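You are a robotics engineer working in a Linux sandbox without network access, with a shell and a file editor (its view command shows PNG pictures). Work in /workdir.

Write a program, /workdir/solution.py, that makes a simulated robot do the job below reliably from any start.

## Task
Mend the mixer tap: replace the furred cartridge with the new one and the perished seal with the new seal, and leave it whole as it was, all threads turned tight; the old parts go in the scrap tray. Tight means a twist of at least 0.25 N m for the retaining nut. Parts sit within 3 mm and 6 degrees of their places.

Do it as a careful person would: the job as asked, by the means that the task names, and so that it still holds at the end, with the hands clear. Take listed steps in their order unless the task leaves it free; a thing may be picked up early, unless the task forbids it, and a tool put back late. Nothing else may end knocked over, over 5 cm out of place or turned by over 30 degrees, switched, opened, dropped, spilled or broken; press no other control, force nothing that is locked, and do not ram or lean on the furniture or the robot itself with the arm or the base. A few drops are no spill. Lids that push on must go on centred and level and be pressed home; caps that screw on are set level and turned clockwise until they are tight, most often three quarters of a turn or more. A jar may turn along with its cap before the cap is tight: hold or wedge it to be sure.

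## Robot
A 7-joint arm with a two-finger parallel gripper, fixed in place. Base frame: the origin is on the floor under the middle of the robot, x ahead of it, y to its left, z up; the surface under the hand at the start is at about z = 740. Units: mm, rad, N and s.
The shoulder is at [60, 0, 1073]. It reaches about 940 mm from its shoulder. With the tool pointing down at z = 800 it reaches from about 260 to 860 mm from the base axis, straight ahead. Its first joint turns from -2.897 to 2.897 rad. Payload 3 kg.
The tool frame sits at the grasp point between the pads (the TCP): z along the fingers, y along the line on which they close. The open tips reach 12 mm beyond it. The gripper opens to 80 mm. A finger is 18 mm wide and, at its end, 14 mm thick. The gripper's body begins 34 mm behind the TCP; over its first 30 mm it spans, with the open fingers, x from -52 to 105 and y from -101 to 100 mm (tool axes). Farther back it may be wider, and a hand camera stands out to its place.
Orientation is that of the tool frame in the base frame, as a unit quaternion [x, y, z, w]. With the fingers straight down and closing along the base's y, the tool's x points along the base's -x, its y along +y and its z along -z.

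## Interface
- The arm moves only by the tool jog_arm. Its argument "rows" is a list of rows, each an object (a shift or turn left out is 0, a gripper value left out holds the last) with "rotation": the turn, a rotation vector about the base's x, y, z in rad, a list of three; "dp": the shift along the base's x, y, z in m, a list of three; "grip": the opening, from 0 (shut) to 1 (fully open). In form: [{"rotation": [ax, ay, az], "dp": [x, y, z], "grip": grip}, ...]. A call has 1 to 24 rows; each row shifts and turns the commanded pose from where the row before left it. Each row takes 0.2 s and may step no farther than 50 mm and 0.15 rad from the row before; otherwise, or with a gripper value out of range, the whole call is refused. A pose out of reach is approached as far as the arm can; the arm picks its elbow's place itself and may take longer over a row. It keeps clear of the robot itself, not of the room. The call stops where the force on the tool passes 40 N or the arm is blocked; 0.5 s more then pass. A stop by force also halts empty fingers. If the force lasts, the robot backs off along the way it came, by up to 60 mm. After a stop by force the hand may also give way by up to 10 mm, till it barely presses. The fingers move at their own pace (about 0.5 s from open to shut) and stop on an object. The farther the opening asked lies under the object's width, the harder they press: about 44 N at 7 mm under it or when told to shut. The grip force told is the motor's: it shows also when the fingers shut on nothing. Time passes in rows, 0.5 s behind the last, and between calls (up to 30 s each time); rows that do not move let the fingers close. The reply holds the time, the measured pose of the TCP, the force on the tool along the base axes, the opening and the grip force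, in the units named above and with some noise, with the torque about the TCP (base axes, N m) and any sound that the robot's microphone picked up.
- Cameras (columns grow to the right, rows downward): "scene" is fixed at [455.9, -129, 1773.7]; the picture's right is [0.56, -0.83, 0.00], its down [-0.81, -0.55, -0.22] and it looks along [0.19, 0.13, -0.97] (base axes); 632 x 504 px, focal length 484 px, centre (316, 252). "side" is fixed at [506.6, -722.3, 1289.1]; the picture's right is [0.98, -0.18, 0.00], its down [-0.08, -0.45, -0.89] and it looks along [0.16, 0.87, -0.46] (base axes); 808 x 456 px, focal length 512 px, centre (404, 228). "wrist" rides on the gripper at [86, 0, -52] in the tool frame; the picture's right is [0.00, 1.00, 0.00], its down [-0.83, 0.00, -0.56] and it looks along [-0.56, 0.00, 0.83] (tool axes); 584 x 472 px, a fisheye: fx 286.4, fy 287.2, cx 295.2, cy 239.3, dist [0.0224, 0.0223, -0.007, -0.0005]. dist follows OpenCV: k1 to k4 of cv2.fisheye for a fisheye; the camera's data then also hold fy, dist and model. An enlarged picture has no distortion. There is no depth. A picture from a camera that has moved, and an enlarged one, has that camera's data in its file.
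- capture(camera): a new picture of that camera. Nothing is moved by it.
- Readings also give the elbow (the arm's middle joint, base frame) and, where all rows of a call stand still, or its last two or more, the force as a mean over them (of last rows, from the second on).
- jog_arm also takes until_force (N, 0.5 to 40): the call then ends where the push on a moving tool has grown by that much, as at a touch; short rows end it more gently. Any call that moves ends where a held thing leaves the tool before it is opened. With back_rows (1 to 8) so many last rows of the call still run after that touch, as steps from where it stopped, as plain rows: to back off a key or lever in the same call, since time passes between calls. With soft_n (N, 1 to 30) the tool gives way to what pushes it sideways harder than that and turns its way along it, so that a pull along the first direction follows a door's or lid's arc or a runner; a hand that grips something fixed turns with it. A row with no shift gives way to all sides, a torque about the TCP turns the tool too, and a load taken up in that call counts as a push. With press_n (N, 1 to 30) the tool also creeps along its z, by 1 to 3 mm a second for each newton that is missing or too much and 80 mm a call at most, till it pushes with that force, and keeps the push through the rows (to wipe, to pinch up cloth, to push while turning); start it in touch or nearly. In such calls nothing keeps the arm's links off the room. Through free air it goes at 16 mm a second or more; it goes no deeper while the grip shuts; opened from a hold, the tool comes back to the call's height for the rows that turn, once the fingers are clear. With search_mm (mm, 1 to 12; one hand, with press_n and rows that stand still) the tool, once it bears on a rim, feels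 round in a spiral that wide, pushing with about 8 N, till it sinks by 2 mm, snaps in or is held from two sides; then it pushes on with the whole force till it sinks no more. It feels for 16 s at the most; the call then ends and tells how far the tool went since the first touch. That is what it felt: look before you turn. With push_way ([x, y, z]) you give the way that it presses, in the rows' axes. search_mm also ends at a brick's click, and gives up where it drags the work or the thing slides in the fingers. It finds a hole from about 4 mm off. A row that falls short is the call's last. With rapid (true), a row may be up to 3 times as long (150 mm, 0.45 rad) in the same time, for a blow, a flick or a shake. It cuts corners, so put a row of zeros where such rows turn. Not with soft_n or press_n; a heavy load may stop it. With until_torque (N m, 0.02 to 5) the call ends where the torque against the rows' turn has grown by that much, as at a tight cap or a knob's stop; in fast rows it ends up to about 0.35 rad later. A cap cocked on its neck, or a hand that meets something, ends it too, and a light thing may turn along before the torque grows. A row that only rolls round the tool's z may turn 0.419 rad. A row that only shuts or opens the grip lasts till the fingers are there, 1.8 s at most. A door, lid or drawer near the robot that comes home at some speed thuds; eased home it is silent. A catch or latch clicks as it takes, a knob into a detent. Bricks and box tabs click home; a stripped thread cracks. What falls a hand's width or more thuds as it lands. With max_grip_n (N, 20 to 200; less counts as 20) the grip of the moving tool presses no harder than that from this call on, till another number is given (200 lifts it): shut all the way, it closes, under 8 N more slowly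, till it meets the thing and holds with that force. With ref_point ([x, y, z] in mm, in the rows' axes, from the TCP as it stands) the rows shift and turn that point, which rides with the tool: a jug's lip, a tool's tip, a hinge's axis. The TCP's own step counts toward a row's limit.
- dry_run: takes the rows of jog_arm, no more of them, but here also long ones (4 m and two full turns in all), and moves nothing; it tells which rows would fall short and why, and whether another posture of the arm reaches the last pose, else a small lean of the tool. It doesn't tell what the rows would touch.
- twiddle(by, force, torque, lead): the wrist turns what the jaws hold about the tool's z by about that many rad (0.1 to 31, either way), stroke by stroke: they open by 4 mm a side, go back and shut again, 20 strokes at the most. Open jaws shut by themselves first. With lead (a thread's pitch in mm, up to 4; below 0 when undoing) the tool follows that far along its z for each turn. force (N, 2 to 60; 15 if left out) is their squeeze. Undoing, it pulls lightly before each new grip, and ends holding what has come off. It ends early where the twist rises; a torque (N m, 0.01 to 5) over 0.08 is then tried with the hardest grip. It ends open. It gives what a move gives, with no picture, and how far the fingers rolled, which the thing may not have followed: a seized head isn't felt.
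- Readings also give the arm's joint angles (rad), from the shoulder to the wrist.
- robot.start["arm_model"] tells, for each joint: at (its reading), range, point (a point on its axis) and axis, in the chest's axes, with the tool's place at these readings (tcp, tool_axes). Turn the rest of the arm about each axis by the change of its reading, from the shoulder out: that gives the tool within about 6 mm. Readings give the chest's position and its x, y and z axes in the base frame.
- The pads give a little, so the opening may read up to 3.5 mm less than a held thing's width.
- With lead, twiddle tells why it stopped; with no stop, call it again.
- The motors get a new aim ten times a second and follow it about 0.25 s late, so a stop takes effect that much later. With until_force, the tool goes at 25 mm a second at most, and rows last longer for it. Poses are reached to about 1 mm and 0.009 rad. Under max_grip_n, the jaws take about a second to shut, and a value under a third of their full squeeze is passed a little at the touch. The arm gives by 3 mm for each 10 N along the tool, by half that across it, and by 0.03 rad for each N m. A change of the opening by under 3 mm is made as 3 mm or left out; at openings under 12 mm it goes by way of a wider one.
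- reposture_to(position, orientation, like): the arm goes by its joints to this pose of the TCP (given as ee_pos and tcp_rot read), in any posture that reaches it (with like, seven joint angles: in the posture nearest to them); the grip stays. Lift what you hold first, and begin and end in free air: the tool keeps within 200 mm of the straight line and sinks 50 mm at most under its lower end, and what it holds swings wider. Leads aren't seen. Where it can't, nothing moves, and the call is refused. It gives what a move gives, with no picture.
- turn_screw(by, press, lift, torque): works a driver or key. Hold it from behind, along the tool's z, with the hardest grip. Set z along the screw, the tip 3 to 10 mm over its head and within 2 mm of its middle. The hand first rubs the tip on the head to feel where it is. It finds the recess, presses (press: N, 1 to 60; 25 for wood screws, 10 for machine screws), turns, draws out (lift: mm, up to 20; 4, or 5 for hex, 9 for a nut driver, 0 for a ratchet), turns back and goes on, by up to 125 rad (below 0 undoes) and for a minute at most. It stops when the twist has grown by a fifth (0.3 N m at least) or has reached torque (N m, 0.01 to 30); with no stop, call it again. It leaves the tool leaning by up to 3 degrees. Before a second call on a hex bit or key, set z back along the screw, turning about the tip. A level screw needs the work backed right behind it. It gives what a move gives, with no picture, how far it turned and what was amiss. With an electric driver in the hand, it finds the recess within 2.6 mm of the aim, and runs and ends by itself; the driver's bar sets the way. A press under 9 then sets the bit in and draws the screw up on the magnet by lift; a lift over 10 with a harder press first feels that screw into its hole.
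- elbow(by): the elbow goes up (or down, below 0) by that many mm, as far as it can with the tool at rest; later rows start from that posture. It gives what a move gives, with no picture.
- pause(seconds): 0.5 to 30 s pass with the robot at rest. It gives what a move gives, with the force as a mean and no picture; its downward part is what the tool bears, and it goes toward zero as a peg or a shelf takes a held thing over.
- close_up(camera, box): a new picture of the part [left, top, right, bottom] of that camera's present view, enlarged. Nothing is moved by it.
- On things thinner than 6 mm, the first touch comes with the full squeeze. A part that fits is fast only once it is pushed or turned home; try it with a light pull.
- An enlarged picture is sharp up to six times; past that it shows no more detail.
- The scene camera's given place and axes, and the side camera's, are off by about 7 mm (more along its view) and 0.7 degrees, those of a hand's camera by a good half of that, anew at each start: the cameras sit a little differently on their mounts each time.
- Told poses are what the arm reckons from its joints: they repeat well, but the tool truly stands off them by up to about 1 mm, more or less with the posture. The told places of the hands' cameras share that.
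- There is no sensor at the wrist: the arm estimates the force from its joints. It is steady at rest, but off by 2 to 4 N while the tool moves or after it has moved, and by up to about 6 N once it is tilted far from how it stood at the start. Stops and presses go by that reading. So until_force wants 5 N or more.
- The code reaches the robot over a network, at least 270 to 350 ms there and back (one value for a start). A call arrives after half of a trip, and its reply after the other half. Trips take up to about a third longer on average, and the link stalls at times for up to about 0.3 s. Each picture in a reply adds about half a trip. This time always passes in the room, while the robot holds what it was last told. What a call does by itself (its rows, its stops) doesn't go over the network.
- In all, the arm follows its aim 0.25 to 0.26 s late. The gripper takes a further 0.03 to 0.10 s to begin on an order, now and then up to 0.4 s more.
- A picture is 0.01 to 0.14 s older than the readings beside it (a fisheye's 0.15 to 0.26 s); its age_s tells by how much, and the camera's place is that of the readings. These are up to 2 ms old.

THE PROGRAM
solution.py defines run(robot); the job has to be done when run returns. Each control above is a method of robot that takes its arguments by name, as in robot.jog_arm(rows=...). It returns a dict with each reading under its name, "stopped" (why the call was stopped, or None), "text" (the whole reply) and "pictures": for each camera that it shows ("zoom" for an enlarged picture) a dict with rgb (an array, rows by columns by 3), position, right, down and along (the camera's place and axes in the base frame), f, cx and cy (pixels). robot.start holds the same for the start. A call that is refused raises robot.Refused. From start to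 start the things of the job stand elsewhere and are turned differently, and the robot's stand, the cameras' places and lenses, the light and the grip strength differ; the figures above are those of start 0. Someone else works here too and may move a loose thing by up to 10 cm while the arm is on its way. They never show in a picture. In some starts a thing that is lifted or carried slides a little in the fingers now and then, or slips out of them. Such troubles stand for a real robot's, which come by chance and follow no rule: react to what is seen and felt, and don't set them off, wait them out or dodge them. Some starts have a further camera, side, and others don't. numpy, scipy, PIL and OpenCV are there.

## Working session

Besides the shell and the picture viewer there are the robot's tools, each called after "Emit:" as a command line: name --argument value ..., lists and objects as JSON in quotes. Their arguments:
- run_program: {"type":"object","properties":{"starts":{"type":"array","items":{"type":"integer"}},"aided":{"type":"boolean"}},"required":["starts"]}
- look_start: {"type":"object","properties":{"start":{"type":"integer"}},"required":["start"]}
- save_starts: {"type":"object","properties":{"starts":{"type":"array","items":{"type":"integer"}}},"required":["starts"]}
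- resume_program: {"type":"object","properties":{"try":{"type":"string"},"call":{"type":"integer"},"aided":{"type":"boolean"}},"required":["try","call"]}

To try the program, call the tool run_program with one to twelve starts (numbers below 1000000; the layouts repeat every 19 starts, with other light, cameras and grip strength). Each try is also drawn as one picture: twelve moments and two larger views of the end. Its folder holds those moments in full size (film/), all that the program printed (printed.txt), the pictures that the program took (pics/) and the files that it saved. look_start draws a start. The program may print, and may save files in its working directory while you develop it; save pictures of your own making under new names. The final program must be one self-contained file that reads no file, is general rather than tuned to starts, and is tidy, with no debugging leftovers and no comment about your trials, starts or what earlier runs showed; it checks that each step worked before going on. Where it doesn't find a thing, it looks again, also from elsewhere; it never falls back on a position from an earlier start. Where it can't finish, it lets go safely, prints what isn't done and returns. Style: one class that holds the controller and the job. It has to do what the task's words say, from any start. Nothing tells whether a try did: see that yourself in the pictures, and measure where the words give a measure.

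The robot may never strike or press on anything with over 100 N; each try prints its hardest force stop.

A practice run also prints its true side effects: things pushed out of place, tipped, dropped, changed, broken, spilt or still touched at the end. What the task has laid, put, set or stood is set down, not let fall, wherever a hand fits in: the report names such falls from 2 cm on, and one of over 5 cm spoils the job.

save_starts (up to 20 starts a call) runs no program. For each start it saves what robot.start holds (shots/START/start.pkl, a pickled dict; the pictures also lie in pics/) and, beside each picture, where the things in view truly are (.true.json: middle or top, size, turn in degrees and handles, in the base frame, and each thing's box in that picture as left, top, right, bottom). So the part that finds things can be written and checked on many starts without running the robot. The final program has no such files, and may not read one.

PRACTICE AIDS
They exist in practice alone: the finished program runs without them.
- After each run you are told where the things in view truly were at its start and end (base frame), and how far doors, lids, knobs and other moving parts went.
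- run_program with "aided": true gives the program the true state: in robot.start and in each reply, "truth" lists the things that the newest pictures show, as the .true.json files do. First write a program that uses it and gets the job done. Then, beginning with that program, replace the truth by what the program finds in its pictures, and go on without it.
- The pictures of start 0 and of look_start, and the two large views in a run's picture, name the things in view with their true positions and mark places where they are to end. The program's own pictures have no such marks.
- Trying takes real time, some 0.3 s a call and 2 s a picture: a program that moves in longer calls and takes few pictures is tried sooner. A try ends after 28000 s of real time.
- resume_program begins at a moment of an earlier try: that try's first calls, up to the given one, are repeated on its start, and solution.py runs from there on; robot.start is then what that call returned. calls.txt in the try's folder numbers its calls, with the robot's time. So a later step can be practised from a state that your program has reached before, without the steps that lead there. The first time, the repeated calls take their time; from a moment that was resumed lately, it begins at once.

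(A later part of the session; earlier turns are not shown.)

```bash
cd /workdir && ls && wc -l src/* && cat build.py && cat src/a_geometry.py src/b_things.py src/c_init.py
```

```text
aided_step.py
base.py
build.py
dev_util.py
edit.py
last.sh
montage.py
pics
runs
shots
solution.py
src
start0
stats.py
step.py
tmp
tr.py
  194 src/a_geometry.py
   91 src/b_things.py
   52 src/c_init.py
  185 src/d_vision.py
  215 src/e_motion.py
  211 src/f_finding.py
  414 src/g_handling.py
   69 src/z_dev.py
 1431 total
import sys,glob
text=''.join(open(f).read() for f in sorted(glob.glob('/workdir/src/[a-y]_*.py')))
if sys.argv[1]=='final': text=''.join(l for l in text.splitlines(True) if '# DEV' not in l)
else: text+=open('/workdir/src/z_dev.py').read()+f"\nDROPS=lambda rng: {sys.argv[2] if len(sys.argv)>2 else '()'}\n"
open('/workdir/solution.py','w').write(text); compile(text,'s','exec'); print(len(text.splitlines()),'lines')
"""Mends a mixer tap: strips it, renews its cartridge and seal and builds it up again.

Lengths are in mm and angles in rad; a pose is a 4 x 4 matrix in the base frame.
Every thing is described by its shape. The same shape is matched to the edges in
the pictures, to find the thing, and is kept clear of the hand, to plan the moves.
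"""
from contextlib import suppress
from itertools import chain, islice, product
from operator import itemgetter
from types import SimpleNamespace

import cv2
import numpy as np
from numpy.linalg import inv, norm
from scipy.ndimage import distance_transform_edt
from scipy.optimize import least_squares
from scipy.spatial import cKDTree
from scipy.spatial.transform import Rotation


def frame(at=(0, 0, 0), yaw=0.0, pitch=0.0, roll=0.0):
    pose = np.eye(4)
    pose[:3, :3] = Rotation.from_euler("ZYX", [yaw, pitch, roll]).as_matrix()
    pose[:3, 3] = at
    return pose


def tool_frame(at, yaw, lean=0.0):
    """Fingers down. At yaw 0 the hand camera is towards -x; a lean above 0 lowers it."""
    return frame(at, yaw, np.pi - lean)


def twist(motion):
    """The pose of a shift and a rotation vector."""
    pose = np.eye(4)
    pose[:3, :3] = Rotation.from_rotvec(motion[3:]).as_matrix()
    pose[:3, 3] = motion[:3]
    return pose


def placed(pose, points):
    return np.asarray(points, float) @ pose[:3, :3].T + pose[:3, 3]


def shifted(pose, by):
    pose = pose.copy()
    pose[:3, 3] += by
    return pose


def changed(record, **fields):
    return SimpleNamespace(**{**vars(record), **fields})


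def heading(vector):
    return np.arctan2(vector[1], vector[0])


def wrapped(angle):
    return (angle + np.pi) % (2 * np.pi) - np.pi


def unit(vectors):
    return vectors / (norm(vectors, axis=-1, keepdims=True) + 1e-9)


def disc(radius, step):
    """Level offsets on a grid within a radius, the nearest first."""
    line = np.arange(-(radius // step), radius // step + 1) * step
    grid = np.stack(np.meshgrid(line, line, [0.0]), -1).reshape(-1, 3)
    grid = grid[norm(grid, axis=1) <= radius]
    return grid[np.argsort(norm(grid, axis=1), kind="stable")]


def ring(half, r, z, step):
    """Points and tangents of the level line that runs round a rectangle at distance r."""
    if not any(half):
        angle = np.linspace(0, 2 * np.pi, max(10, int(2 * np.pi * r / step)), endpoint=False)
        cos, sin = np.cos(angle), np.sin(angle)
        return np.c_[r * cos, r * sin, 0 * cos + z, -sin, cos, 0 * cos]
    x, y = half[0] + r, half[1] + r
    xs, ys = (np.linspace(-h, h, int(2 * h / step) + 2) for h in np.minimum(half, (x, y)))
    return np.array([(a, b, z, 1, 0, 0) for a in xs for b in (-y, y)]
                    + [(a, b, z, 0, 1, 0) for b in ys for a in (-x, x)], float)


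def solid(profile, half=(0, 0), centre=(0, 0), grain=7):
    """A profile of (r, z) corners swept round an upright axis, or round a rectangle."""
    profile, centre = np.array(profile, float), np.array([*centre, 0.0])
    step = max(2.5, sum(half) / 20)
    rims = np.vstack([ring(half, r, z, step) for r, z in profile if r > 0])
    closed = np.c_[np.where(profile[:, 0] > 0, profile[:, 0], -min(half)), profile[:, 1]]
    skin = np.vstack([ring(half, r, z, grain) for a, b in zip(closed, np.roll(closed, -1, 0))
                      if max(a[0], b[0]) > 0
                      for r, z in np.linspace(a, b, int(norm(a - b) / grain) + 1, endpoint=False)])
    corner = np.array([-10, profile[:, 1].min() - 40])
    cells = (np.c_[np.where(profile[:, 0] > 0, profile[:, 0], -20), profile[:, 1]] - corner) * 4
    inside = np.zeros((cells.max(0)[::-1] + 160).astype(int), np.uint8)
    cv2.fillPoly(inside, [np.round(cells).astype(np.int32)], 1)
    field = (distance_transform_edt(1 - inside) - distance_transform_edt(inside) + inside) / 4
    return SimpleNamespace(profile=profile, half=half, centre=centre, field=field, corner=corner,
                           rims=rims + [*centre, 0, 0, 0], skin=skin[:, :3] + centre)


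def box(x, y, z, grain=7):
    half = (np.ptp(x) / 2 - 1, np.ptp(y) / 2 - 1)
    return solid([(0, z[0]), (1, z[0]), (1, z[1]), (0, z[1])], half, (np.mean(x), np.mean(y)), grain)


def stud(x, y, z, r):
    return solid([(0, z - 1), (r, z), (0, z)], centre=(x, y))


def distance(shape, points):
    """How far points in a shape's own frame lie outside it; exact up to 40 mm."""
    result = np.inf
    for part in shape:
        x, y = (abs(points[..., i] - part.centre[i]) - part.half[i] for i in (0, 1))
        r = np.hypot(np.maximum(x, 0), np.maximum(y, 0)) + np.minimum(np.maximum(x, y), 0)
        row = np.clip((points[..., 2] - part.corner[1]) * 4 + 0.5, 0, part.field.shape[0] - 1)
        column = np.clip((r - part.corner[0]) * 4 + 0.5, 0, part.field.shape[1] - 1)
        result = np.minimum(result, part.field[row.astype(int), column.astype(int)])
    return result


def skin(shape):
    return np.vstack([part.skin for part in shape])


def contour(shape, eye):
    """Points and tangents of the edges of a shape that are seen from a point in its frame."""
    lines = [part.rims for part in shape]
    for part in shape:
        if any(part.half):
            continue
        away = eye - part.centre
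        for (r, low), (r_next, high) in zip(part.profile, part.profile[1:]):
            if r == r_next and high > low and r < norm(away[:2]):
                count = int((high - low) / 2.5) + 1
                for side, k in product((-1, 1), range(count)):
                    angle = heading(away) + side * np.arccos(r / norm(away[:2]))
                    point = r * np.cos(angle), r * np.sin(angle), low + (high - low) * (k + 0.5) / count
                    lines.append([[*(part.centre + point), 0, 0, 1]])
    lines = np.vstack(lines)
    steps = np.r_[1.5:46:2.2, 50:200:14][:, None]
    rays = lines[:, None, :3] + unit(eye - lines[:, :3])[:, None] * steps
    return lines[distance(shape, rays).min(1) > -0.2]


def project(view, points):
    x, y, z = np.moveaxis((points - view.pose[:3, 3]) @ view.pose[:3, :3], -1, 0)
    if view.dist is None:
        gain = 1 / np.maximum(z, 1)
    else:
        r = np.hypot(x, y) + 1e-9
        angle = np.minimum(np.arctan2(r, z), 1.7)
        gain = angle * np.polyval([*view.dist[::-1], 1], angle ** 2) / r
    return np.stack([x * gain, y * gain], -1) * view.focal + view.centre


def scale(view, point):
    """Pixels to the mm at a point."""
    return view.focal[0] / norm(point - view.pose[:3, 3])


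def sampled(image, pixels, *layer):
    u, v = (np.clip(pixels[..., i] + 0.5, 0, image.shape[-1 - i] - 1).astype(int) for i in (0, 1))
    return image[(*layer, v, u)]


def spots(image, size):
    """Stands out where an image has a round, bright spot of a size."""
    smooth = cv2.GaussianBlur(image, (0, 0), size)
    uu, vv, uv = (cv2.Sobel(smooth, -1, *order) for order in ((2, 0), (0, 2), (1, 1)))
    return (-(uu + vv) / 2 - np.hypot((uu - vv) / 2, uv)) * size ** 2


def relief(image):
    return cv2.GaussianBlur(image, (0, 0), 2.3) - cv2.GaussianBlur(image, (0, 0), 3.7)


def peak(image, pixel, reach, least):
    """Where an image has its peak near a pixel, or None."""
    if pixel is None or (pixel < reach + 2).any() or (pixel > np.array(image.shape[::-1]) - reach - 3).any():
        return None
    left, top = np.round(pixel).astype(int) - reach
    window = image[top:top + 2 * reach + 1, left:left + 2 * reach + 1]
    v, u = np.unravel_index(window.argmax(), window.shape)
    if window[v, u] < least or {u, v} & {0, 2 * reach}:
        return None
    before, at, after = np.c_[window[v, u - 1:u + 2], window[v - 1:v + 2, u]]
    return (left + u, top + v) + (before - after) / (2 * (before + after) - 4 * at)


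def resting(points, middle, yaw, pitch, roll=0.0):
    """The pose at which a turned shape touches the ground, with its middle over the origin."""
    pose = frame(yaw=yaw, pitch=pitch, roll=roll) @ frame(-middle)
    return shifted(pose, -UP * placed(pose, points)[:, 2].min())


def tip_reach(lean):
    """How far the finger tips stand below the grasp point."""
    return 12 * np.cos(lean) + 9 * abs(np.sin(lean))


def thing(name, shape, colour, patch, rests=((0, 0),), leans=(), **more):
    """A thing: `patch` is the least area of its colour, `rests` the (pitch, roll) it can lie at."""
    points = skin(shape)
    middle, half = (points.max(0) + points.min(0)) / 2, np.ptp(points, axis=0) / 2
    size = norm(points - middle, axis=1).max()
    step = max(3, size / 25)
    is_round = not any(shape[0].half)

    def poses(attitudes):
        for pitch, roll in attitudes:
            count = 1 if is_round and abs(np.sin(pitch)) < 0.1 else int(2.6 * size / step)
            yield from (resting(points, middle, 2 * np.pi * k / count, pitch, roll) for k in range(count))

    return SimpleNamespace(name=name, shape=shape, colour=colour, patch=patch, skin=points,
                           middle=middle, half=half, size=size, step=step, round=is_round,
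                           rests=list(poses(rests)), leans=list(poses((pitch, 0) for pitch in leans)),
                           pose=None, last=None, **more)


def middle_of(item):
    return placed(item.pose, item.middle)


UP = np.array([0.0, 0.0, 1.0])
YAWS = np.arange(-6, 6) * np.pi / 6
SLANTS = np.arange(-39, 40) * 0.08  # between the tool and the axis of a gripped part
BACK = frame(-50 * UP)  # from a grasp to where its approach begins
STILL = {"dp": [0, 0, 0]}
OPEN = 80
SLIDE = 12  # how far a carried part may slide down in the fingers
THREAD = 4.5  # how far the nut goes down as it is screwed on
TIGHT = 0.5  # the twist in N m that it is given
HEADROOM = 80  # the empty hand keeps this far over the table, above any loose part
FOUND = 0.5  # the least share of a thing's edges that has to show in a picture

# How far a match may shift and turn a guess: of a part, and of a thing that stands level.
LOOSE = (8, 8, 8, 0.2, 0.2, 0.2)
LEVEL = (30, 30, 2, 0.003, 0.003, 0.2)

# The ranges of hue (degrees) and saturation, with the table taken as grey, and the least share
# of its thing that a colour covers.
COLOURS = {"red": (-15, 18, 0.45, 1, 0.6), "wood": (20, 38, 0.35, 0.7, 0.4),
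           "yellow": (34, 56, 0.55, 1, 0.6), "khaki": (36, 58, 0.22, 0.62, 0.75),
           "brown": (10, 46, 0.15, 0.62, 0.6), "blue": (205, 240, 0.56, 1, 0.3),
           "slate": (195, 230, 0.28, 0.65, 0.25), "grey": (-40, 320, 0, 0.33, 0.6)}

# Shapes, each in its own frame: the origin is the middle of its foot.
CARTRIDGE = [solid([(0, 0), (11, 0), (12.4, 1.2), (12.4, 3), (12.4, 7), (12.4, 35.5), (8.4, 36),
                    (8.4, 48.2), (4, 49), (4, 71), (3, 72), (0, 72)])]
SEAL = [solid([(9, 0.6), (13.8, 0.6), (13.8, 4.4), (9, 4.4)])]
NUT = [solid([(16.9, 0.6), (19.25, 0.6), (19.25, 19.6), (9.1, 19.6), (9.1, 16), (16.9, 16)])]
DOME = [solid([(20.85, 1.2), (23.3, 1.2), (23.3, 23.5), (20.95, 27.9), (9.55, 29), (9.55, 24),
               (20.85, 22)])]
DOTS = np.array([(11.2, -6, 22.2), (11.2, 6, 22.2)])  # the handle's blue and red marks
HANDLE = [box((-77.5, 19.6), (-19, 19), (15.6, 21.7)),
          solid([(4.5, 0.3), (11.2, 0.3), (11.2, 15.6), (4.5, 15.6)]), *(stud(*dot, 2) for dot in DOTS)]
LEVER_TIP = np.array([-77.5, 0, 15.6])
HANDLE_REST, HANDLE_ON_TIP = -0.23, -1.32  # its pitch as it lies on the table, and as it is stood up
SCREWS = np.array([(x, y, 8.5) for x in (-42, 42) for y in (-66, 66)])
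NECK_TOP, STEM_TOP = 129, 166
BODY = [box((-24, 24), (-24, 24), (7, 117.5)), box((-119, -24), (-20.5, 20.5), (92, 114)),
        solid([(13.3, 117.5), (16, 117.5), (16, NECK_TOP), (13.3, NECK_TOP)])]
TAP = [box((-55, 55), (-79.5, 79.5), (0, 7)), *(stud(*screw, 3.7) for screw in SCREWS), *BODY]
TRAY = [solid([(0, 0), (8, 0), (13, 27.5), (10, 27.5), (6, 4), (0, 4)], (52, 42))]
PEG = (28, 0, 23)  # where the new seal sits on the spares block
BLOCK = [box((-60, 60), (-30, 30), (0, 13)), stud(-27, 0, 13, 13.5),
         solid([(0, 13), (7.5, 13), (7.5, 27), (0, 27)], centre=PEG[:2])]
LEAFLET = [box((0, 302), (-210, 210), (-2, 0), 20)]

# The hand in the tool frame, and the finger that stands on the side of +y when shut.
PALM = [box((-24, 24), (y, y + 51), (-60, -34), 9) for y in (-102, -51, 0, 51)]
HAND = skin([*PALM, box((-32, 32), (-102, 102), (-100, -60), 16), box((-52, -20), (-22, 22), (-100, -45), 12),
             box((66, 77), (-16, 16), (-44, -34)), box((66, 90), (-16, 16), (-54, -44)),
             box((20, 104), (-16, 16), (-80, -54), 12),
             solid([(0, -260), (50, -260), (50, -100), (0, -100)], grain=22)])
FINGER = [box((-9, 9), (0, 14), (-10, 12), 5), box((-10, 10), (2, 26), (-34, -10))]
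FINGER_SKIN = skin(FINGER)
WRIST = skin([solid([(0, -65), (40, -65), (70, -30), (70, 30), (40, 65), (0, 65)], grain=22)])


class TapMender:
    """The controller and the job. A step that fails raises RuntimeError and is tried anew."""

    def __init__(self, robot):
        self.robot = robot
        self.reading = robot.start
        self.aim = self.tool  # the commanded pose, from which the next rows count
        self.heard = ""
        self.dice, self.unrest = np.random.default_rng(0), 0  # to vary a grasp that failed
        self.held = None
        self.hold = None  # the held part's pose in the tool frame
        self.mount = np.eye(4)  # how the hand camera sits off its told place
        self.wide = None  # the hand camera's last wide view
        self.grey = {}  # the table's colour in each camera
        self.table = 740.0

        model = robot.start["arm_model"]
        joints = np.array(model["point"])
        self.shoulder = joints[1] + robot.start["chest position"]
        self.arm_length = norm(joints[3] - joints[1]) + norm(joints[4] - joints[3])
        self.wrist_back = (model["tcp"] - joints[4]) @ model["axis"][6]
        self.wrist_aside = norm(np.cross(model["tcp"] - joints[4], model["axis"][6]))
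        self.roll_range = model["range"][6]

        # seat: the height of a part's foot in the tap. turns: the pitches that it may be set
        # down at, the best first. grips: where it can be held, each as x and z in its own frame,
        # its width there and the z that the finger tips must stay above.
        quarter = np.pi / 2
        any_way = dict(rests=((0, 0), (quarter, 0), (np.pi, 0)), leans=(0.4, 0.8, 1.2, 2, 2.4, 2.8),
                       turns=((0,), (quarter, -quarter), (np.pi,)))
        cartridge = dict(rests=((0, 0), (quarter, 0)), leans=(0.95, 1.25, 1.9, 2.2), seat=94,
                         turns=((0,), (quarter, -quarter)),
                         grips=[(0, 50, 16.5, 38), (0, 62, 8, 50), (0, 22, 25, 8), (0, 8, 25, -9)])
        seal = dict(leans=(0.4, 0.8, 1.2), turns=((0,),), seat=130, grips=[(0, 2.5, 27.5, 0.3)])
        self.handle = thing("handle", HANDLE, "grey", 1200, seat=151,
                            grips=[(x, 18, 39, 3) for x in (0, -35, -70)],
                            rests=((HANDLE_REST, 0), (0, np.pi), (0, 1.08), (0, -1.08)),
                            leans=(-0.55, 0.1, 0.4, 2.8, 3.5), turns=((HANDLE_REST,), (HANDLE_ON_TIP,), (np.pi,)))
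        self.dome = thing("trim dome", DOME, "grey", 600, seat=118, grips=[(0, 14, 47, 7)], **any_way)
        self.nut = thing("retaining nut", NUT, "yellow", 300, seat=120, grips=[(0, 10, 38.5, 4.5)], **any_way)
        self.old_seal = thing("perished seal", SEAL, "brown", 100, **seal)
        self.new_seal = thing("new seal", SEAL, "red", 100, **seal)
        self.old_cartridge = thing("furred cartridge", CARTRIDGE, "khaki", 250, **cartridge)
        self.new_cartridge = thing("new cartridge", CARTRIDGE, "blue", 100, **cartridge)
        self.tap = thing("tap", TAP, "slate", 4000)
        self.tray = thing("scrap tray", TRAY, "yellow", 6000)
        self.block = thing("spares block", BLOCK, "wood", 2500)
        self.leaflet = thing("leaflet", LEAFLET, "grey", 0, ((-1.065, 0),))
        self.parts = [self.handle, self.dome, self.nut, self.old_seal, self.old_cartridge,
                      self.new_cartridge, self.new_seal]
        self.things = [self.tap, self.leaflet, self.tray, self.block, *self.parts]
```

```bash
cd /workdir && cat src/d_vision.py src/e_motion.py
```

```text
    # ---- Pictures

    def look(self, camera="wrist"):
        self.command("jog_arm", rows=[STILL])
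        picture = self.robot.capture(camera=camera)["pictures"][camera]
        rgb = picture["rgb"]
        self.grey.setdefault(camera, np.median(rgb[rgb.max(2) > 20], axis=0))
        view = self.view(picture, camera)
        if camera == "wrist":
            self.wide = view
        return view

    def look_closely(self, point, radius):
        """An enlarged picture of the room round a point, by the hand camera."""
        self.command("jog_arm", rows=[STILL])
        lens = changed(self.wide, pose=self.tool @ inv(self.wide.tool) @ self.wide.pose)
        half = np.clip(radius * lens.focal[0] / norm(point - lens.pose[:3, 3]), 45, 225)
        limit = np.array(lens.rgb.shape[1::-1])
        centre = np.clip(project(lens, point), half, limit - half)
        corners = [int(value) for value in (*(centre - half), *(centre + half))]
        return self.view(self.robot.close_up(camera="wrist", box=corners)["pictures"]["zoom"], "wrist")

    def view(self, picture, camera):
        """A picture with its camera's corrected pose, its colours and its edges (u, v, normal)."""
        pose = np.eye(4)
        pose[:3] = np.column_stack([picture[key] for key in ("right", "down", "along", "position")])
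        if camera == "wrist":
            pose = self.tool @ self.mount @ inv(self.tool) @ pose
        rgb = np.asarray(picture["rgb"], np.float32)
        smooth = cv2.GaussianBlur(rgb, (0, 0), 1.3 if picture["f"] > 700 else 0.8)
        hsv = cv2.cvtColor(smooth / np.float32(self.grey[camera]), cv2.COLOR_RGB2HSV)
        red, green, blue = np.moveaxis(np.log(smooth + 25), 2, 0)
        layers = np.dstack([(red + green + blue) / 3, (red - green) / 2, (green - blue) / 2]) * 2500
        du, dv = cv2.Sobel(layers, -1, 1, 0), cv2.Sobel(layers, -1, 0, 1)
        strongest = (du ** 2 + dv ** 2).argmax(2)[..., None]
        du, dv = (np.take_along_axis(slope, strongest, 2)[..., 0] for slope in (du, dv))
        grain = np.median(np.hypot(du, dv)[rgb.max(2) > 8])
        v, u = np.nonzero(cv2.Canny(np.int16(du), np.int16(dv), 2.6 * grain, 4.5 * grain, L2gradient=True))
        return SimpleNamespace(
            camera=camera, rgb=rgb, pose=pose,
            focal=np.array([picture["f"], picture.get("fy", picture["f"])]),
            centre=np.array([picture["cx"], picture["cy"]]),
            dist=picture["dist"] if picture.get("model") == "fisheye" else None,
            tool=self.tool, width=self.width, hue=(hsv[..., 0] + 40) % 360 - 40, saturation=hsv[..., 1],
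            edges=np.c_[u, v, np.arctan2(dv[v, u], du[v, u])])

    def evidence(self, item, view, raised=False):
        """What a view offers for one thing, without what other things cover or explain."""
        covers = []
        if view.camera == "wrist":
            covers = [(PALM, view.tool)] + [(FINGER, view.tool @ frame(yaw=turn) @ frame((0, view.width / 2, 0)))
                                            for turn in (0, np.pi)]
        if self.held and self.held is not item:
            covers.append((self.held.shape, view.tool @ self.hold))
        if not raised:
            others = [self.tap, self.leaflet, *self.parts]
            covers += [(BODY if other is self.tap else other.shape, other.pose) for other in others
                       if other is not item and other.pose is not None]
        hidden = np.ones(view.hue.shape, np.uint8)
        hidden[2:-2, 2:-2] = 0
        for shape, pose in covers:
            for piece in shape:
                points = placed(pose, piece.skin)
                points = points[placed(inv(view.pose), points)[:, 2] > 5]
                for strip in np.array_split(points[np.argsort(points @ pose[:3, 1])], 1 + len(points) // 300):
                    if len(strip) > 2:
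                        cv2.fillConvexPoly(hidden, cv2.convexHull(np.int32(project(view, strip))), 1)
        hue_from, hue_to, least, most, _ = COLOURS[item.colour]
        coloured = np.uint8((view.hue >= hue_from) & (view.hue <= hue_to) & (hidden == 0)
                            & (view.saturation >= least) & (view.saturation <= most))
        edges = view.edges[sampled(hidden, view.edges) == 0]
        gaps = np.ones((12, *hidden.shape), np.float32)
        for index, gap in enumerate(gaps):
            u, v, _ = edges[abs(np.sin(edges[:, 2] - index * np.pi / 12)) < 0.3].astype(int).T
            gap[v, u] = 0
            gap[:] = cv2.distanceTransform(np.uint8(gap), cv2.DIST_L2, 3).clip(0, 999)
        return changed(view, edges=edges, hidden=hidden, gaps=gaps, coloured=cv2.dilate(coloured, np.ones((3, 3))))

    # ---- Matching shapes to pictures

    def trace(self, item, pose, seen):
        """A thing's edge points, their pixels and normals, and how the pixels follow a shift."""
        lines = contour(item.shape, placed(inv(pose), seen.pose[:3, 3]))
        if self.is_sunk(item, pose):
            lines = lines[placed(pose, lines[:, :3])[:, 2] > self.table + NECK_TOP - 1]
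        points = placed(pose, lines[:, :3])
        pixels = project(seen, points)
        along = project(seen, placed(pose, lines[:, :3] + 0.1 * lines[:, 3:])) - pixels
        follow = np.stack([project(seen, points + step) - pixels for step in np.eye(3)], -1)
        return points, pixels, heading(along.T) + np.pi / 2, follow

    @staticmethod
    def colour_fit(item, seen, pixels):
        share = sampled(seen.coloured, pixels).sum(-1) / (1 + (sampled(seen.hidden, pixels) == 0).sum(-1))
        return np.minimum(1, share / COLOURS[item.colour][4])

    def slide(self, item, pose, seen, offsets, tolerance):
        """The best (score, pose) among shifted copies of a pose."""
        _, pixels, normals, follow = self.trace(item, pose, seen)
        some = np.linspace(0, len(pixels) - 1, 90).astype(int)
        pixels = pixels[some] + np.einsum("nij,kj->kni", follow[some], offsets)
        gaps = sampled(seen.gaps, pixels, np.round(normals[some] * 12 / np.pi).astype(int) % 12)
        near = 1 / (1 + (gaps / max(1.5, tolerance * scale(seen, pose[:3, 3]))) ** 2)
        scores = np.where(sampled(seen.hidden, pixels), 0.35, near).mean(1) * self.colour_fit(item, seen, pixels)
        return scores.max(), shifted(pose, offsets[scores.argmax()])

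    def settle(self, item, pose, views, slack, pivot=None):
        """Draws a pose onto the edges, as far as its slack about a pivot lets it; gives (score, pose)."""
        middle = placed(pose, item.middle)
        pivot = frame(middle) if pivot is None else pivot
        axes = pivot[:3, :3]
        stiffness = np.diag(1 / np.square(slack))
        total = np.zeros(6)
        for tolerance in item.step * np.array([1, 0.8, 0.6, 0.4, 0.3, 0.2, 0.15, 0.15, 0.25]):
            matrix, pull, score, count = stiffness.copy(), -stiffness @ total, 0, 0
            for seen in views:
                points, pixels, normals, follow = self.trace(item, pose, seen)
                zoom = scale(seen, middle)
                reach = max(1.2, tolerance * zoom)
                edges = seen.edges[(abs(seen.edges[:, :2] - pixels.mean(0)) < np.ptp(pixels, axis=0)).all(1)]
                if len(edges) == 0:
                    return 0, pose
                keys = [np.c_[at / reach, 1.5 * np.cos(2 * angle), 1.5 * np.sin(2 * angle)]
                        for at, angle in ((edges[:, :2], edges[:, 2]), (pixels, normals))]
                gaps, nearest = cKDTree(keys[0]).query(keys[1])
                shown = sampled(seen.hidden, pixels) == 0
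                weights = np.exp(-gaps ** 2 / 2) * shown
                across = np.c_[np.cos(normals), np.sin(normals)] / zoom
                misses = ((edges[nearest, :2] - pixels) * across).sum(1)
                slopes = np.einsum("ni,nij->nj", across, follow)
                slopes = np.c_[slopes @ axes, np.cross(points - pivot[:3, 3], slopes) @ axes]
                trust = weights * (zoom / reach) ** 2 / 10
                matrix += slopes.T @ (slopes * trust[:, None])
                pull += slopes.T @ (misses * trust)
                surface = project(seen, placed(pose, item.skin))
                score += weights.sum() * (self.is_sunk(item, pose) or self.colour_fit(item, seen, surface))
                count += shown.sum() + 0.3 * (~shown).sum()
            step = np.linalg.solve(matrix, pull)
            total += step
            pose = pivot @ twist(step) @ inv(pivot) @ pose
        return score / count, pose

    def match(self, item, seen, poses, offsets, slack, pivot=None):
        """The best (score, pose) near any of some poses, shifted by any of some offsets."""
        guesses = sorted((self.slide(item, pose, seen, offsets, 0.7 * item.step) for pose in poses),
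                         key=lambda guess: -guess[0])
        return max((self.settle(item, pose, [seen], slack, pivot) for _, pose in guesses[:4]),
                   key=lambda result: result[0])

    def match_resting(self, item, seen, place, propped=False):
        """The best (score, pose) of a thing that lies about a place, or is propped up there."""
        poses, heights = (item.rests + item.leans, (0, 8, 16, 24, 32)) if propped else (item.rests, (0,))
        slack = LOOSE if item in self.parts else LEVEL
        offsets = np.vstack([disc(13 * item.step, item.step) + height * UP for height in heights])
        return self.match(item, seen, [shifted(rest, place) for rest in poses], offsets, slack)

    def scan(self, item, view, place, radius):
        """The poses, best first, at which a wide view seems to show a thing round a place."""
        seen = self.evidence(item, view)
        v, u = np.nonzero(seen.coloured)
        patches, edges = cKDTree(np.c_[u, v]), cKDTree(seen.edges[:, :2])
        tiles = []
        for offset in disc(radius, 18 * item.step):
            tile = np.array([*place[:2], self.table]) + offset
            pixel, zoom = project(seen, tile + 15 * UP), scale(seen, tile)
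            window = max(item.size, 40) * zoom
            area = patches.query_ball_point(pixel, window, return_length=True) / zoom ** 2
            length = edges.query_ball_point(pixel, window, return_length=True) / zoom
            if area >= item.patch and length > 3 * item.size and 300 < norm(tile[:2]) < (950 if item in self.parts else 1200):
                tiles.append((norm(offset) - 150 * min(area / (item.patch + 1), 2), tile))
        found = []
        for _, tile in sorted(tiles, key=lambda entry: entry[0])[:36]:
            score, pose = self.match_resting(item, seen, tile)
            if score > 0.7 * FOUND:
                tile = np.array([*placed(pose, item.middle)[:2], self.table])
                found.append(self.match_resting(item, seen, tile))
                if found[-1][0] > (1.5 if item is self.dome else 1.25) * FOUND:
                    break
        poses = []
        for score, pose in sorted(found, key=lambda result: -result[0]):
            if score > 0.75 * FOUND and all(norm(pose[:2, 3] - other[:2, 3]) > 30 for other in poses):
                poses.append(pose)
        self.scores = sorted([round(float(f[0]),2) for f in found])[::-1][:4]  # DEV
        return poses[:3]

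    # ---- Moving

    @property
    def tool(self):
        turn = Rotation.from_quat(self.reading["tcp_rot"]).as_rotvec()
        return twist(np.r_[self.reading["ee_pos"], turn])

    @property
    def width(self):
        return self.reading["gripper_width"]

    def command(self, name, **arguments):
        """Runs one control and gives the reason why it stopped, if it did."""
        try:
            self.reading = getattr(self.robot, name)(**arguments)
        except self.robot.Refused as refusal:
            raise RuntimeError(f"the robot refused {name}: {refusal}") from None
        stop = self.reading["stopped"] or ""
        self.heard += str(self.reading.get("heard") or "")
        short = "out of reach" in self.reading["text"]
        if stop or short or name != "jog_arm":
            self.aim = self.tool
        if self.held and ("left the tool" in stop or self.width < min(g[1] for g in self.held.grips) - 6):
            part, self.held = self.held, None
            part.last = self.tool[:3, 3]
            raise RuntimeError(f"the {part.name} slipped out of the fingers")
        if short or "passed its limit" in stop or "blocked" in stop:
            raise RuntimeError(f"the arm did not get through: {stop or 'out of reach'}")
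        return stop

    @staticmethod
    def rows_through(poses):
        return [{"dp": ((b - a)[:3, 3] / 1000).tolist(),
                 "rotation": Rotation.from_matrix(b[:3, :3] @ a[:3, :3].T).as_rotvec().tolist()}
                for a, b in zip(poses, poses[1:])]

    def coordinates(self, pose):
        """Place, yaw, pitch and roll of a tool pose; the yaw is counted as the last joint turns."""
        yaw, pitch, roll = Rotation.from_matrix(pose[:3, :3] * [-1, 1, -1]).as_euler("ZYX")
        middle = heading(pose[:3, 3] - self.shoulder) - np.mean(self.roll_range)
        return np.r_[pose[:3, 3], middle + wrapped(yaw - middle), pitch, roll]

    def between(self, start, goal, step, turn=0.13):
        """The poses on the straight way to a goal, without the start."""
        a, b = self.coordinates(start), self.coordinates(goal)
        count = int(max(norm((b - a)[:3]) / step, norm((b - a)[3:]) / turn)) + 1
        return [frame(q[:3], *q[3:]) @ frame(pitch=np.pi) for q in np.linspace(a, b, count + 1)[1:]]

    def move(self, *goals, step=30, **options):
        """Goes straight from goal to goal; tells whether a touch ended that early."""
        poses = [self.aim]
        for goal in goals:
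            poses += self.between(poses[-1], goal, step) + [goal]
        rows = self.rows_through(poses[:-1])
        for first in range(0, len(rows), 24):
            self.aim = poses[min(first + 24, len(rows))]
            if self.command("jog_arm", rows=rows[first:first + 24], **options):
                return True
        if norm((self.aim - self.tool)[:3, 3]) > 12 or abs(self.aim - self.tool)[:3, :3].max() > 0.1:
            self.aim = self.tool
            raise RuntimeError("the arm fell short of its goal")
        return False

    def feel(self, goal, step=3, force=6):
        """Creeps to a goal or till it touches; gives the way that is left."""
        touched = self.move(goal, step=step, until_force=force)
        return norm((goal - self.tool)[:3, 3]) if touched else 0.0

    def grip(self, opening):
        self.command("jog_arm", rows=[{"grip": float(min(opening / OPEN, 1))}, STILL, STILL])

    def lookout(self, bearing, out=500, yaw=0):
        """A pose high over the table."""
        return tool_frame(placed(frame(yaw=bearing), (out, 0, self.table + 345)), bearing + yaw)

    def unwind(self):
        """Takes the arm out of a posture with the wrist bent over backwards, where it gets stuck."""
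        *_, turn, bend, _ = self.reading["joint angles"]
        if abs(turn) < 1.2 or bend > 0.15:
            return
        home = self.lookout(heading(self.aim[:, 3]))
        for _ in range(12):
            with suppress(RuntimeError):
                self.move(shifted(self.aim, UP * (home - self.aim)[2, 3]))
            if self.tool[2, 3] > home[2, 3] - 30:
                self.command("reposture_to", position=home[:3, 3].tolist(),
                             orientation=Rotation.from_matrix(home[:3, :3]).as_quat().tolist(),
                             like=[float(heading(home[:, 3])), *self.robot.start["joint angles"][1:]])
                return

    # ---- Planning

    def wrist_at(self, pose):
        flange = placed(pose, (0, 0, -self.wrist_back))
        to_elbow = self.shoulder + 150 * UP - flange
        return flange + self.wrist_aside * unit(to_elbow - (to_elbow @ pose[:3, 2]) * pose[:3, 2])

    def bend(self, pose):
        """How far the tool points to the side of the forearm's line, and how far below it."""
        span = self.wrist_at(pose) - self.shoulder
        dip = np.arcsin(-unit(span)[2]) + 0.85 * np.arccos(min(norm(span) / self.arm_length, 1)) + 0.21
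        _, aside, above = pose[:3, 2] @ frame(yaw=heading(span), pitch=dip)[:3, :3]
        return abs(aside), -above

    def reaches(self, pose, spare=8):
        roll = heading(pose[:3, 3] - self.shoulder) - self.coordinates(pose)[3]
        return (self.roll_range[0] + 0.15 < roll < self.roll_range[1] - 0.15 and norm(pose[:2, 3]) > 300
                and norm(placed(pose, -self.wrist_back * UP)[:2]) > 300 and self.bend(pose)[1] > -0.5
                and 235 < norm(self.wrist_at(pose) - self.shoulder) < self.arm_length - spare)

    def can_follow(self, *goals):
        """Asks the robot whether its joints allow a way through leaning poses."""
        if all(goal[2, 2] < -0.95 for goal in goals):
            return True
        poses = [self.aim]
        for goal in goals:
            poses += self.between(poses[-1], goal, 400, 1.0)
        try:
            return "would fall short" not in self.robot.dry_run(rows=self.rows_through(poses))
        except self.robot.Refused:
            return False

    def room(self, points, *ignored):
        """The least distance, up to 40 mm, from some points to the things on the table."""
        least = 40.0
        for item in self.things:
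            if item.pose is not None and item not in (self.held, *ignored):
                local = placed(inv(item.pose), points)
                local = local[(abs(local - item.middle) < item.half + least).all(1)]
                if len(local):
                    least = min(least, distance(item.shape, local).min())
        return least

    def hand_at(self, pose, width):
        finger = FINGER_SKIN + (0, width / 2, 0)
        return np.vstack([placed(pose, np.vstack([finger, finger * (1, -1, 1), HAND])),
                          WRIST + self.wrist_at(pose)])

    def free_room(self, pose, width):
        """The room round the hand and what it holds, even if that slides, the table included."""
        points = self.hand_at(pose, width)
        if self.held:
            held = placed(pose @ self.hold, self.held.skin)
            points = np.vstack([points, held, held - SLIDE * UP])
        return min(self.room(points), points[:, 2].min() - self.table)

    def ease(self, pose, width, part):
        """How well the hand fits in where it takes or leaves a part: above 0 if it does at all."""
        points = self.hand_at(pose, width)
        fingers, rest = np.split(points, [2 * len(FINGER_SKIN)])
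        if rest[:, 2].min() < self.table + 1:
            return -1
        low = fingers[:, 2] < fingers[:, 2].min() + 12
        fingers[:, 2] = np.maximum(fingers[:, 2], fingers[:, 2].min() + 4.5)
        above = self.room(np.vstack([fingers[~low], rest]), part) - 4
        tips = self.room(fingers[low], part) - 1.5 if above > 0 else -1
        return min(above, 12) + min(tips, 6) if tips > 0 else -1

    def floor(self, pose, width, lowest):
        """How low the tool can sink from above onto a pose's place with room to spare."""
        height = max(self.table + 330, lowest)
        level = None
        while True:
            spare = self.free_room(shifted(pose, UP * (height - pose[2, 3])), width) - 9
            if spare < 0:
                return level
            if height <= lowest:
                return lowest
            level, height = height, max(lowest, height - max(spare, 6))

    def route(self, goal):
        """The corners of the lowest way to a goal that passes over everything, or None."""
        poses = [self.aim, *self.between(self.aim, goal, 14, 0.12)]
        lowest = max(min(self.aim[2, 3], goal[2, 3]), 0 if self.held else self.table + HEADROOM + 15)
        floors = [self.floor(pose, self.width, lowest) for pose in poses]
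        if None in floors:
            return None
        floors = np.array([self.aim[2, 3], *np.maximum(floors[1:], floors[:-1]), goal[2, 3]])
        levels = np.minimum(np.maximum.accumulate(floors), np.maximum.accumulate(floors[::-1])[::-1])[1:-1]
        corners, first = [], 0
        for last in range(1, len(poses)):
            if last == len(levels) or np.ptp(levels[first:last + 1]) > 25:
                level = levels[first:last].max()
                corners += [shifted(poses[i], UP * (level - poses[i][2, 3])) for i in (first, last)]
                first = last
        return [*corners, goal] if all(self.reaches(corner, 2) for corner in corners[1:]) else None

    def travel(self, goal):
        """Goes to a pose in free air, by way of a place nearer the robot if need be."""
        corners = self.route(goal)
        if corners is None:
            inner = self.shoulder + unit((self.aim + goal)[:3, 3] * (1, 1, 0)) * 480
            via = tool_frame([*inner[:2], self.table + 230], self.coordinates(goal)[3])
            if self.route(via):
                self.move(*self.route(via))
                corners = self.route(goal)
        if corners is None:
            raise RuntimeError("there is no clear way for the hand")
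        self.move(*corners, step=30 if self.held else 42)

    def can_hover(self, pose, width):
        return self.reaches(pose) and self.floor(pose, width, pose[2, 3]) == pose[2, 3]

    @staticmethod
    def best(options, worth, bonus):
        """Yields the (cost, ...) options of some worth, best first; what it lacks of a bonus adds to the cost."""
        rated = []
        for cost, *option in [*sorted(options, key=itemgetter(0)), (np.inf,)]:
            rated.sort(key=itemgetter(0))
            while rated and rated[0][0] <= cost:
                yield rated.pop(0)
            gain = worth(*option) if option else 0
            if gain > 0:
                rated.append((cost + bonus - gain, *option))
```

```bash
cd /workdir && cat src/f_finding.py
```

```text
    # ---- Finding things

    def on_tap(self, pose):
        x, y, z = placed(inv(self.tap.pose), pose[:3, 3])
        return np.hypot(x, y) < 12 and 85 < z < STEM_TOP + 5 and pose[2, 2] > 0.8

    def is_sunk(self, item, pose):
        return item.shape is CARTRIDGE and self.on_tap(pose)

    @staticmethod
    def bears(item, part):
        """Tells whether a part lies in the tray or on the block."""
        return (abs(placed(inv(item.pose), middle_of(part))) < (*item.half[:2] - 7, 48)).all()

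    def seat_of(self, part):
        return shifted(self.tap.pose, UP * part.seat)

    def is_seated(self, part, way=2.8, tilt=0.09):
        off = inv(self.seat_of(part)) @ part.pose
        return (norm(off[:3, 3]) < way and off[2, 2] > np.cos(tilt)
                and (part.round or off[0, 0] > np.cos(tilt)))

    def wide_views(self, place):
        """Views of the table from over a place, then from other sides and by the fixed cameras."""
        over = np.clip(norm(place[:2]) - 130, 330, 640)
        for turn, out, yaw in ((0, over, 0), (0.4, 620, -1.4), (-0.4, 620, 1.4), (0, 330, 0),
                               (0.9, 380, 0), (-0.9, 380, 0)):
            self.travel(self.lookout(np.clip(heading(place) + turn, -1.3, 1.3), out, yaw))
            for camera in sorted(self.robot.start["pictures"], reverse=True):
                if camera == "wrist" or out != over and yaw == 0:
                    yield self.look(camera)

    def sight(self, item, place, radius, *views):
        """The pose of a large thing, from some views or else from new ones."""
        for view in chain(views, self.wide_views(place)):
            for pose in self.scan(item, view, place, radius):
                return pose
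        raise RuntimeError(f"the {item.name} is nowhere to be seen")

    def track(self, item, view):
        """Follows the tray or the block, with the parts on it, in case it has been moved."""
        score, pose = self.match(item, self.evidence(item, view), [item.pose], disc(15, 3), LEVEL)
        self.note("tray", item, score, pose=pose)  # DEV
        if score < 0.9 * FOUND:
            pose = self.sight(item, pose[:3, 3], 200)
        for part in self.parts:
            if part.pose is not None and self.bears(item, part):
                part.pose = pose @ inv(item.pose) @ part.pose
        item.pose = pose

    def calibrate(self):
        """Measures the tap's pose and the hand camera's mount by the marks on the tap."""
        self.mount = np.eye(4)
        tap, marks = self.tap.pose, np.vstack([DOTS + UP * self.handle.seat, SCREWS])
        views, sightings = [], []
        for back, height, yaw, lean in ((30, 270, 0, 0), (10, 225, 0, -0.3), (10, 225, 0, 0.4),
                                        (0, 225, -1.5, 0), (0, 225, 1.5, 0), (0, 210, 0, 0)):
            pose = tap @ tool_frame((-back, 0, height), yaw, lean)
            if self.reaches(pose):
                self.travel(pose)
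                views.append(self.look())
        for view in views:
            red, green, blue = np.moveaxis(np.log(view.rgb + 25), 2, 0)
            first, second = project(view, placed(tap, marks[:2]))
            reds = cv2.dilate(spots(red - (green + blue) / 2, 2.2), np.ones((5, 5)))
            pairs = np.minimum(spots(blue - (red + green) / 2, 2.2),
                               np.roll(reds, np.round(first - second).astype(int), (1, 0)))
            pair = peak(pairs, first, 45, 0.1)
            if pair is not None:
                warmth = relief(view.rgb[..., 0] - view.rgb[..., 2])
                sightings += [(view, 0, peak(-warmth, pair, 4, 0)),
                              (view, 1, peak(warmth, pair + second - first, 5, 0))]

        def expected(guess, view, mark):
            lens = changed(view, pose=view.tool @ twist(guess[:6]) @ inv(view.tool) @ view.pose)
            return project(lens, placed(tap @ frame(guess[6:9], guess[9]), marks[mark]))

        def misses(guess):
            seen = [2 * (expected(guess, view, mark) - pixel) for view, mark, pixel in sightings if pixel is not None]
            return np.concatenate([guess[:3] / 4, guess[3:6] / 0.006, *seen])

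        guess = least_squares(misses, np.zeros(10), loss="soft_l1", x_scale="jac").x
        for view in views:
            warmth = relief(np.log((view.rgb[..., 0] + 25) / (view.rgb[..., 2] + 25)))
            sightings += [(view, mark, peak(warmth, expected(guess, view, mark), 8, 0.04)) for mark in range(2, 6)]
        guess = least_squares(misses, guess, loss="soft_l1", x_scale="jac").x
        guess = least_squares(misses, guess, loss="cauchy", f_scale=2, x_scale="jac").x
        self.note("cal", guess, (norm(misses(guess)[6:].reshape(-1, 2), axis=1) < 3).sum(), np.median(norm(misses(guess)[6:].reshape(-1, 2), axis=1)) / 2)  # DEV
        if (norm(misses(guess)[6:].reshape(-1, 2), axis=1) < 3).sum() < 16:
            raise RuntimeError("the marks on the tap did not show clearly")
        self.mount, self.tap.pose = twist(guess[:6]), tap @ frame(guess[6:9], guess[9])
        self.table = self.tap.pose[2, 3]

    def find_tap(self):
        place = placed(frame(yaw=heading(self.tool[:3, 3]) / 2), (700, 0, 0))
        for radius in (750, 90):
            self.tap.pose = self.sight(self.tap, place, radius)
            place = self.tap.pose[:3, 3]
        self.calibrate()
        for part in self.parts[:5]:
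            part.pose = self.seat_of(part)

    def survey(self):
        """Finds what stands round the tap."""
        axis = self.tap.pose[:3, 3]
        view = next(self.wide_views(axis))
        with suppress(RuntimeError):
            self.leaflet.pose = self.sight(self.leaflet, placed(self.tap.pose, (220, 0, 0)), 480, view)
            self.note("survey", self.leaflet, self.scores)  # DEV
        for item in (self.tray, self.block):
            item.pose = self.sight(item, axis, 550, view)
            self.note("survey", item, self.scores)  # DEV
        self.new_seal.pose = self.block.pose @ frame(PEG)
        self.new_cartridge.last = axis
        self.locate(self.new_cartridge)

    def close_views(self, part, point, radius):
        """What the hand camera shows of a part near a point, from one side after another."""
        def sight_line(pose):
            eye = (pose @ inv(self.wide.tool) @ self.wide.pose)[:3, 3]
            ray = point + unit(eye - point) * np.arange(30, norm(eye - point), 8)[:, None]
            is_high = self.hand_at(pose, self.width)[:, 2].min() > self.table + HEADROOM
            return is_high and self.can_hover(pose, self.width) and 2 * min(self.room(ray, part), 15)

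        raised = point[2] > self.table + 90
        usual = heading((self.tap.pose if part.round or part.pose is None else part.pose)[:, 0])
        options = [(4 * abs(turn) + 40 * lean + away / 5, tool_frame(point, usual + turn, lean) @ frame(-away * UP))
                   for turn, lean, away in product(YAWS, (0, 0.3, 0.6), (65, 100, 160, 230))]
        sides = []
        for _, pose in self.best(options, sight_line, 30):
            if all(side @ pose[:3, 1] < 0.6 for side in sides) and self.can_follow(pose):
                sides.append(pose[:3, 1])
                self.travel(pose)
                yield self.evidence(part, self.look_closely(point, radius), raised)

    def confirm(self, part):
        """Tells whether a part is where it should be, and corrects its pose a little if so."""
        slack = (1, 1, 4, 0.03, 0.03, 0.05) if self.on_tap(part.pose) else (6, 6, 1, 0.05, 0.05, 0.15)
        poses = [part.pose]
        if part is self.new_seal and self.on_tap(part.pose):  # it may hang askew on the cartridge
            poses += [self.seat_of(part) @ frame(7 * UP, yaw, 0.5) for yaw in YAWS]
        for seen in islice(self.close_views(part, middle_of(part), part.size + 20), 2):
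            score, pose = max((self.match(part, seen, [pose], disc(2 * slack[0], 1.5), slack) for pose in poses),
                              key=itemgetter(0))
            self.note("confirm", part, score, pose=pose, seen=seen)  # DEV
            if score > 1.28 * FOUND:
                part.pose = pose
                return True
        return False

    def examine(self, part, place):
        """Tells whether a part lies on or a little over a place, and sets its pose if so."""
        views, guesses = [], []
        for seen in islice(self.close_views(part, place + 15 * UP, part.size + 35), 2):
            views.append(seen)
            score, pose = self.match_resting(part, seen, place, propped=True)
            self.note("examine", part, score, pose=pose, seen=seen)  # DEV
            guesses += [pose, pose @ frame(part.middle, roll=np.pi) @ frame(-part.middle)]
            if score < 0.9 * FOUND and len(views) == 1:
                return False
        score, pose = max((self.settle(part, guess, views, LOOSE) for guess in guesses),
                          key=lambda result: result[0], default=(0, None))
        self.note("examined", part, score, pose=pose)  # DEV
        if score > FOUND:
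            is_flipped_ring = part.shape is SEAL and pose[2, 2] < 0
            part.pose = pose @ frame(2 * part.middle, roll=np.pi) if is_flipped_ring else pose
        return part.pose is not None

    def likely_places(self, part, last):
        """The places to examine for a part that was last known to be at a point."""
        on_top = [placed(self.tap.pose, (x, 0, z)) for x, z in ((0, part.seat), (0, 140), (-70, 114))]
        if norm((last - on_top[0])[:2]) < 15 and last[2] > on_top[0][2]:
            yield on_top.pop(0)
        tried = []
        for count, view in enumerate(self.wide_views(last)):
            for pose in self.scan(part, view, last, 450 if count == 0 else 600):
                place = np.array([*placed(pose, part.middle)[:2], self.table])
                if sum(norm(place - other) < 15 for other in tried) < 2:
                    tried.append(place)
                    yield place
            if count == 1:
                yield from on_top

    def locate(self, part):
        """Makes sure of a part's pose, and searches for the part if it is not where it was."""
        if part.pose is not None:
            if self.confirm(part):
                return
            part.last, part.pose = middle_of(part), None
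        print(f"Looking for the {part.name}.")
        if not any(self.examine(part, place) for place in self.likely_places(part, part.last)):
            raise RuntimeError(f"the {part.name} is nowhere to be seen")

    def look_at_hold(self):
        """Measures how the held part sits in the fingers, where it may have slid and swung."""
        part = self.held
        view = self.look_closely(placed(self.tool @ self.hold, part.middle), part.size + 20)
        seen = self.evidence(part, view, raised=True)
        seen.coloured[:] = 1
        pads = view.tool @ frame(6 * UP)
        slides = np.arange(-10, 24)[:, None] * view.tool[:3, 2]
        best, hold = FOUND, self.hold
        for pitch in sorted(np.arange(-8, 9) / 10, key=abs):
            poses = [pads @ frame(pitch=pitch, roll=roll) @ frame(-6 * UP) @ hold for roll in (-0.06, 0, 0.06)]
            score, pose = self.match(part, seen, poses, slides, (0.3, 0.7, 3, 0.05, 0.1, 0.02), pads)
            if score > best + 0.03:
                best, self.hold = score, inv(view.tool) @ pose
            if best > 1.5 * FOUND:
                break
        self.note("hold", part, best, (self.hold - hold)[:3, 3], pose=view.tool @ self.hold, seen=seen)  # DEV
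```

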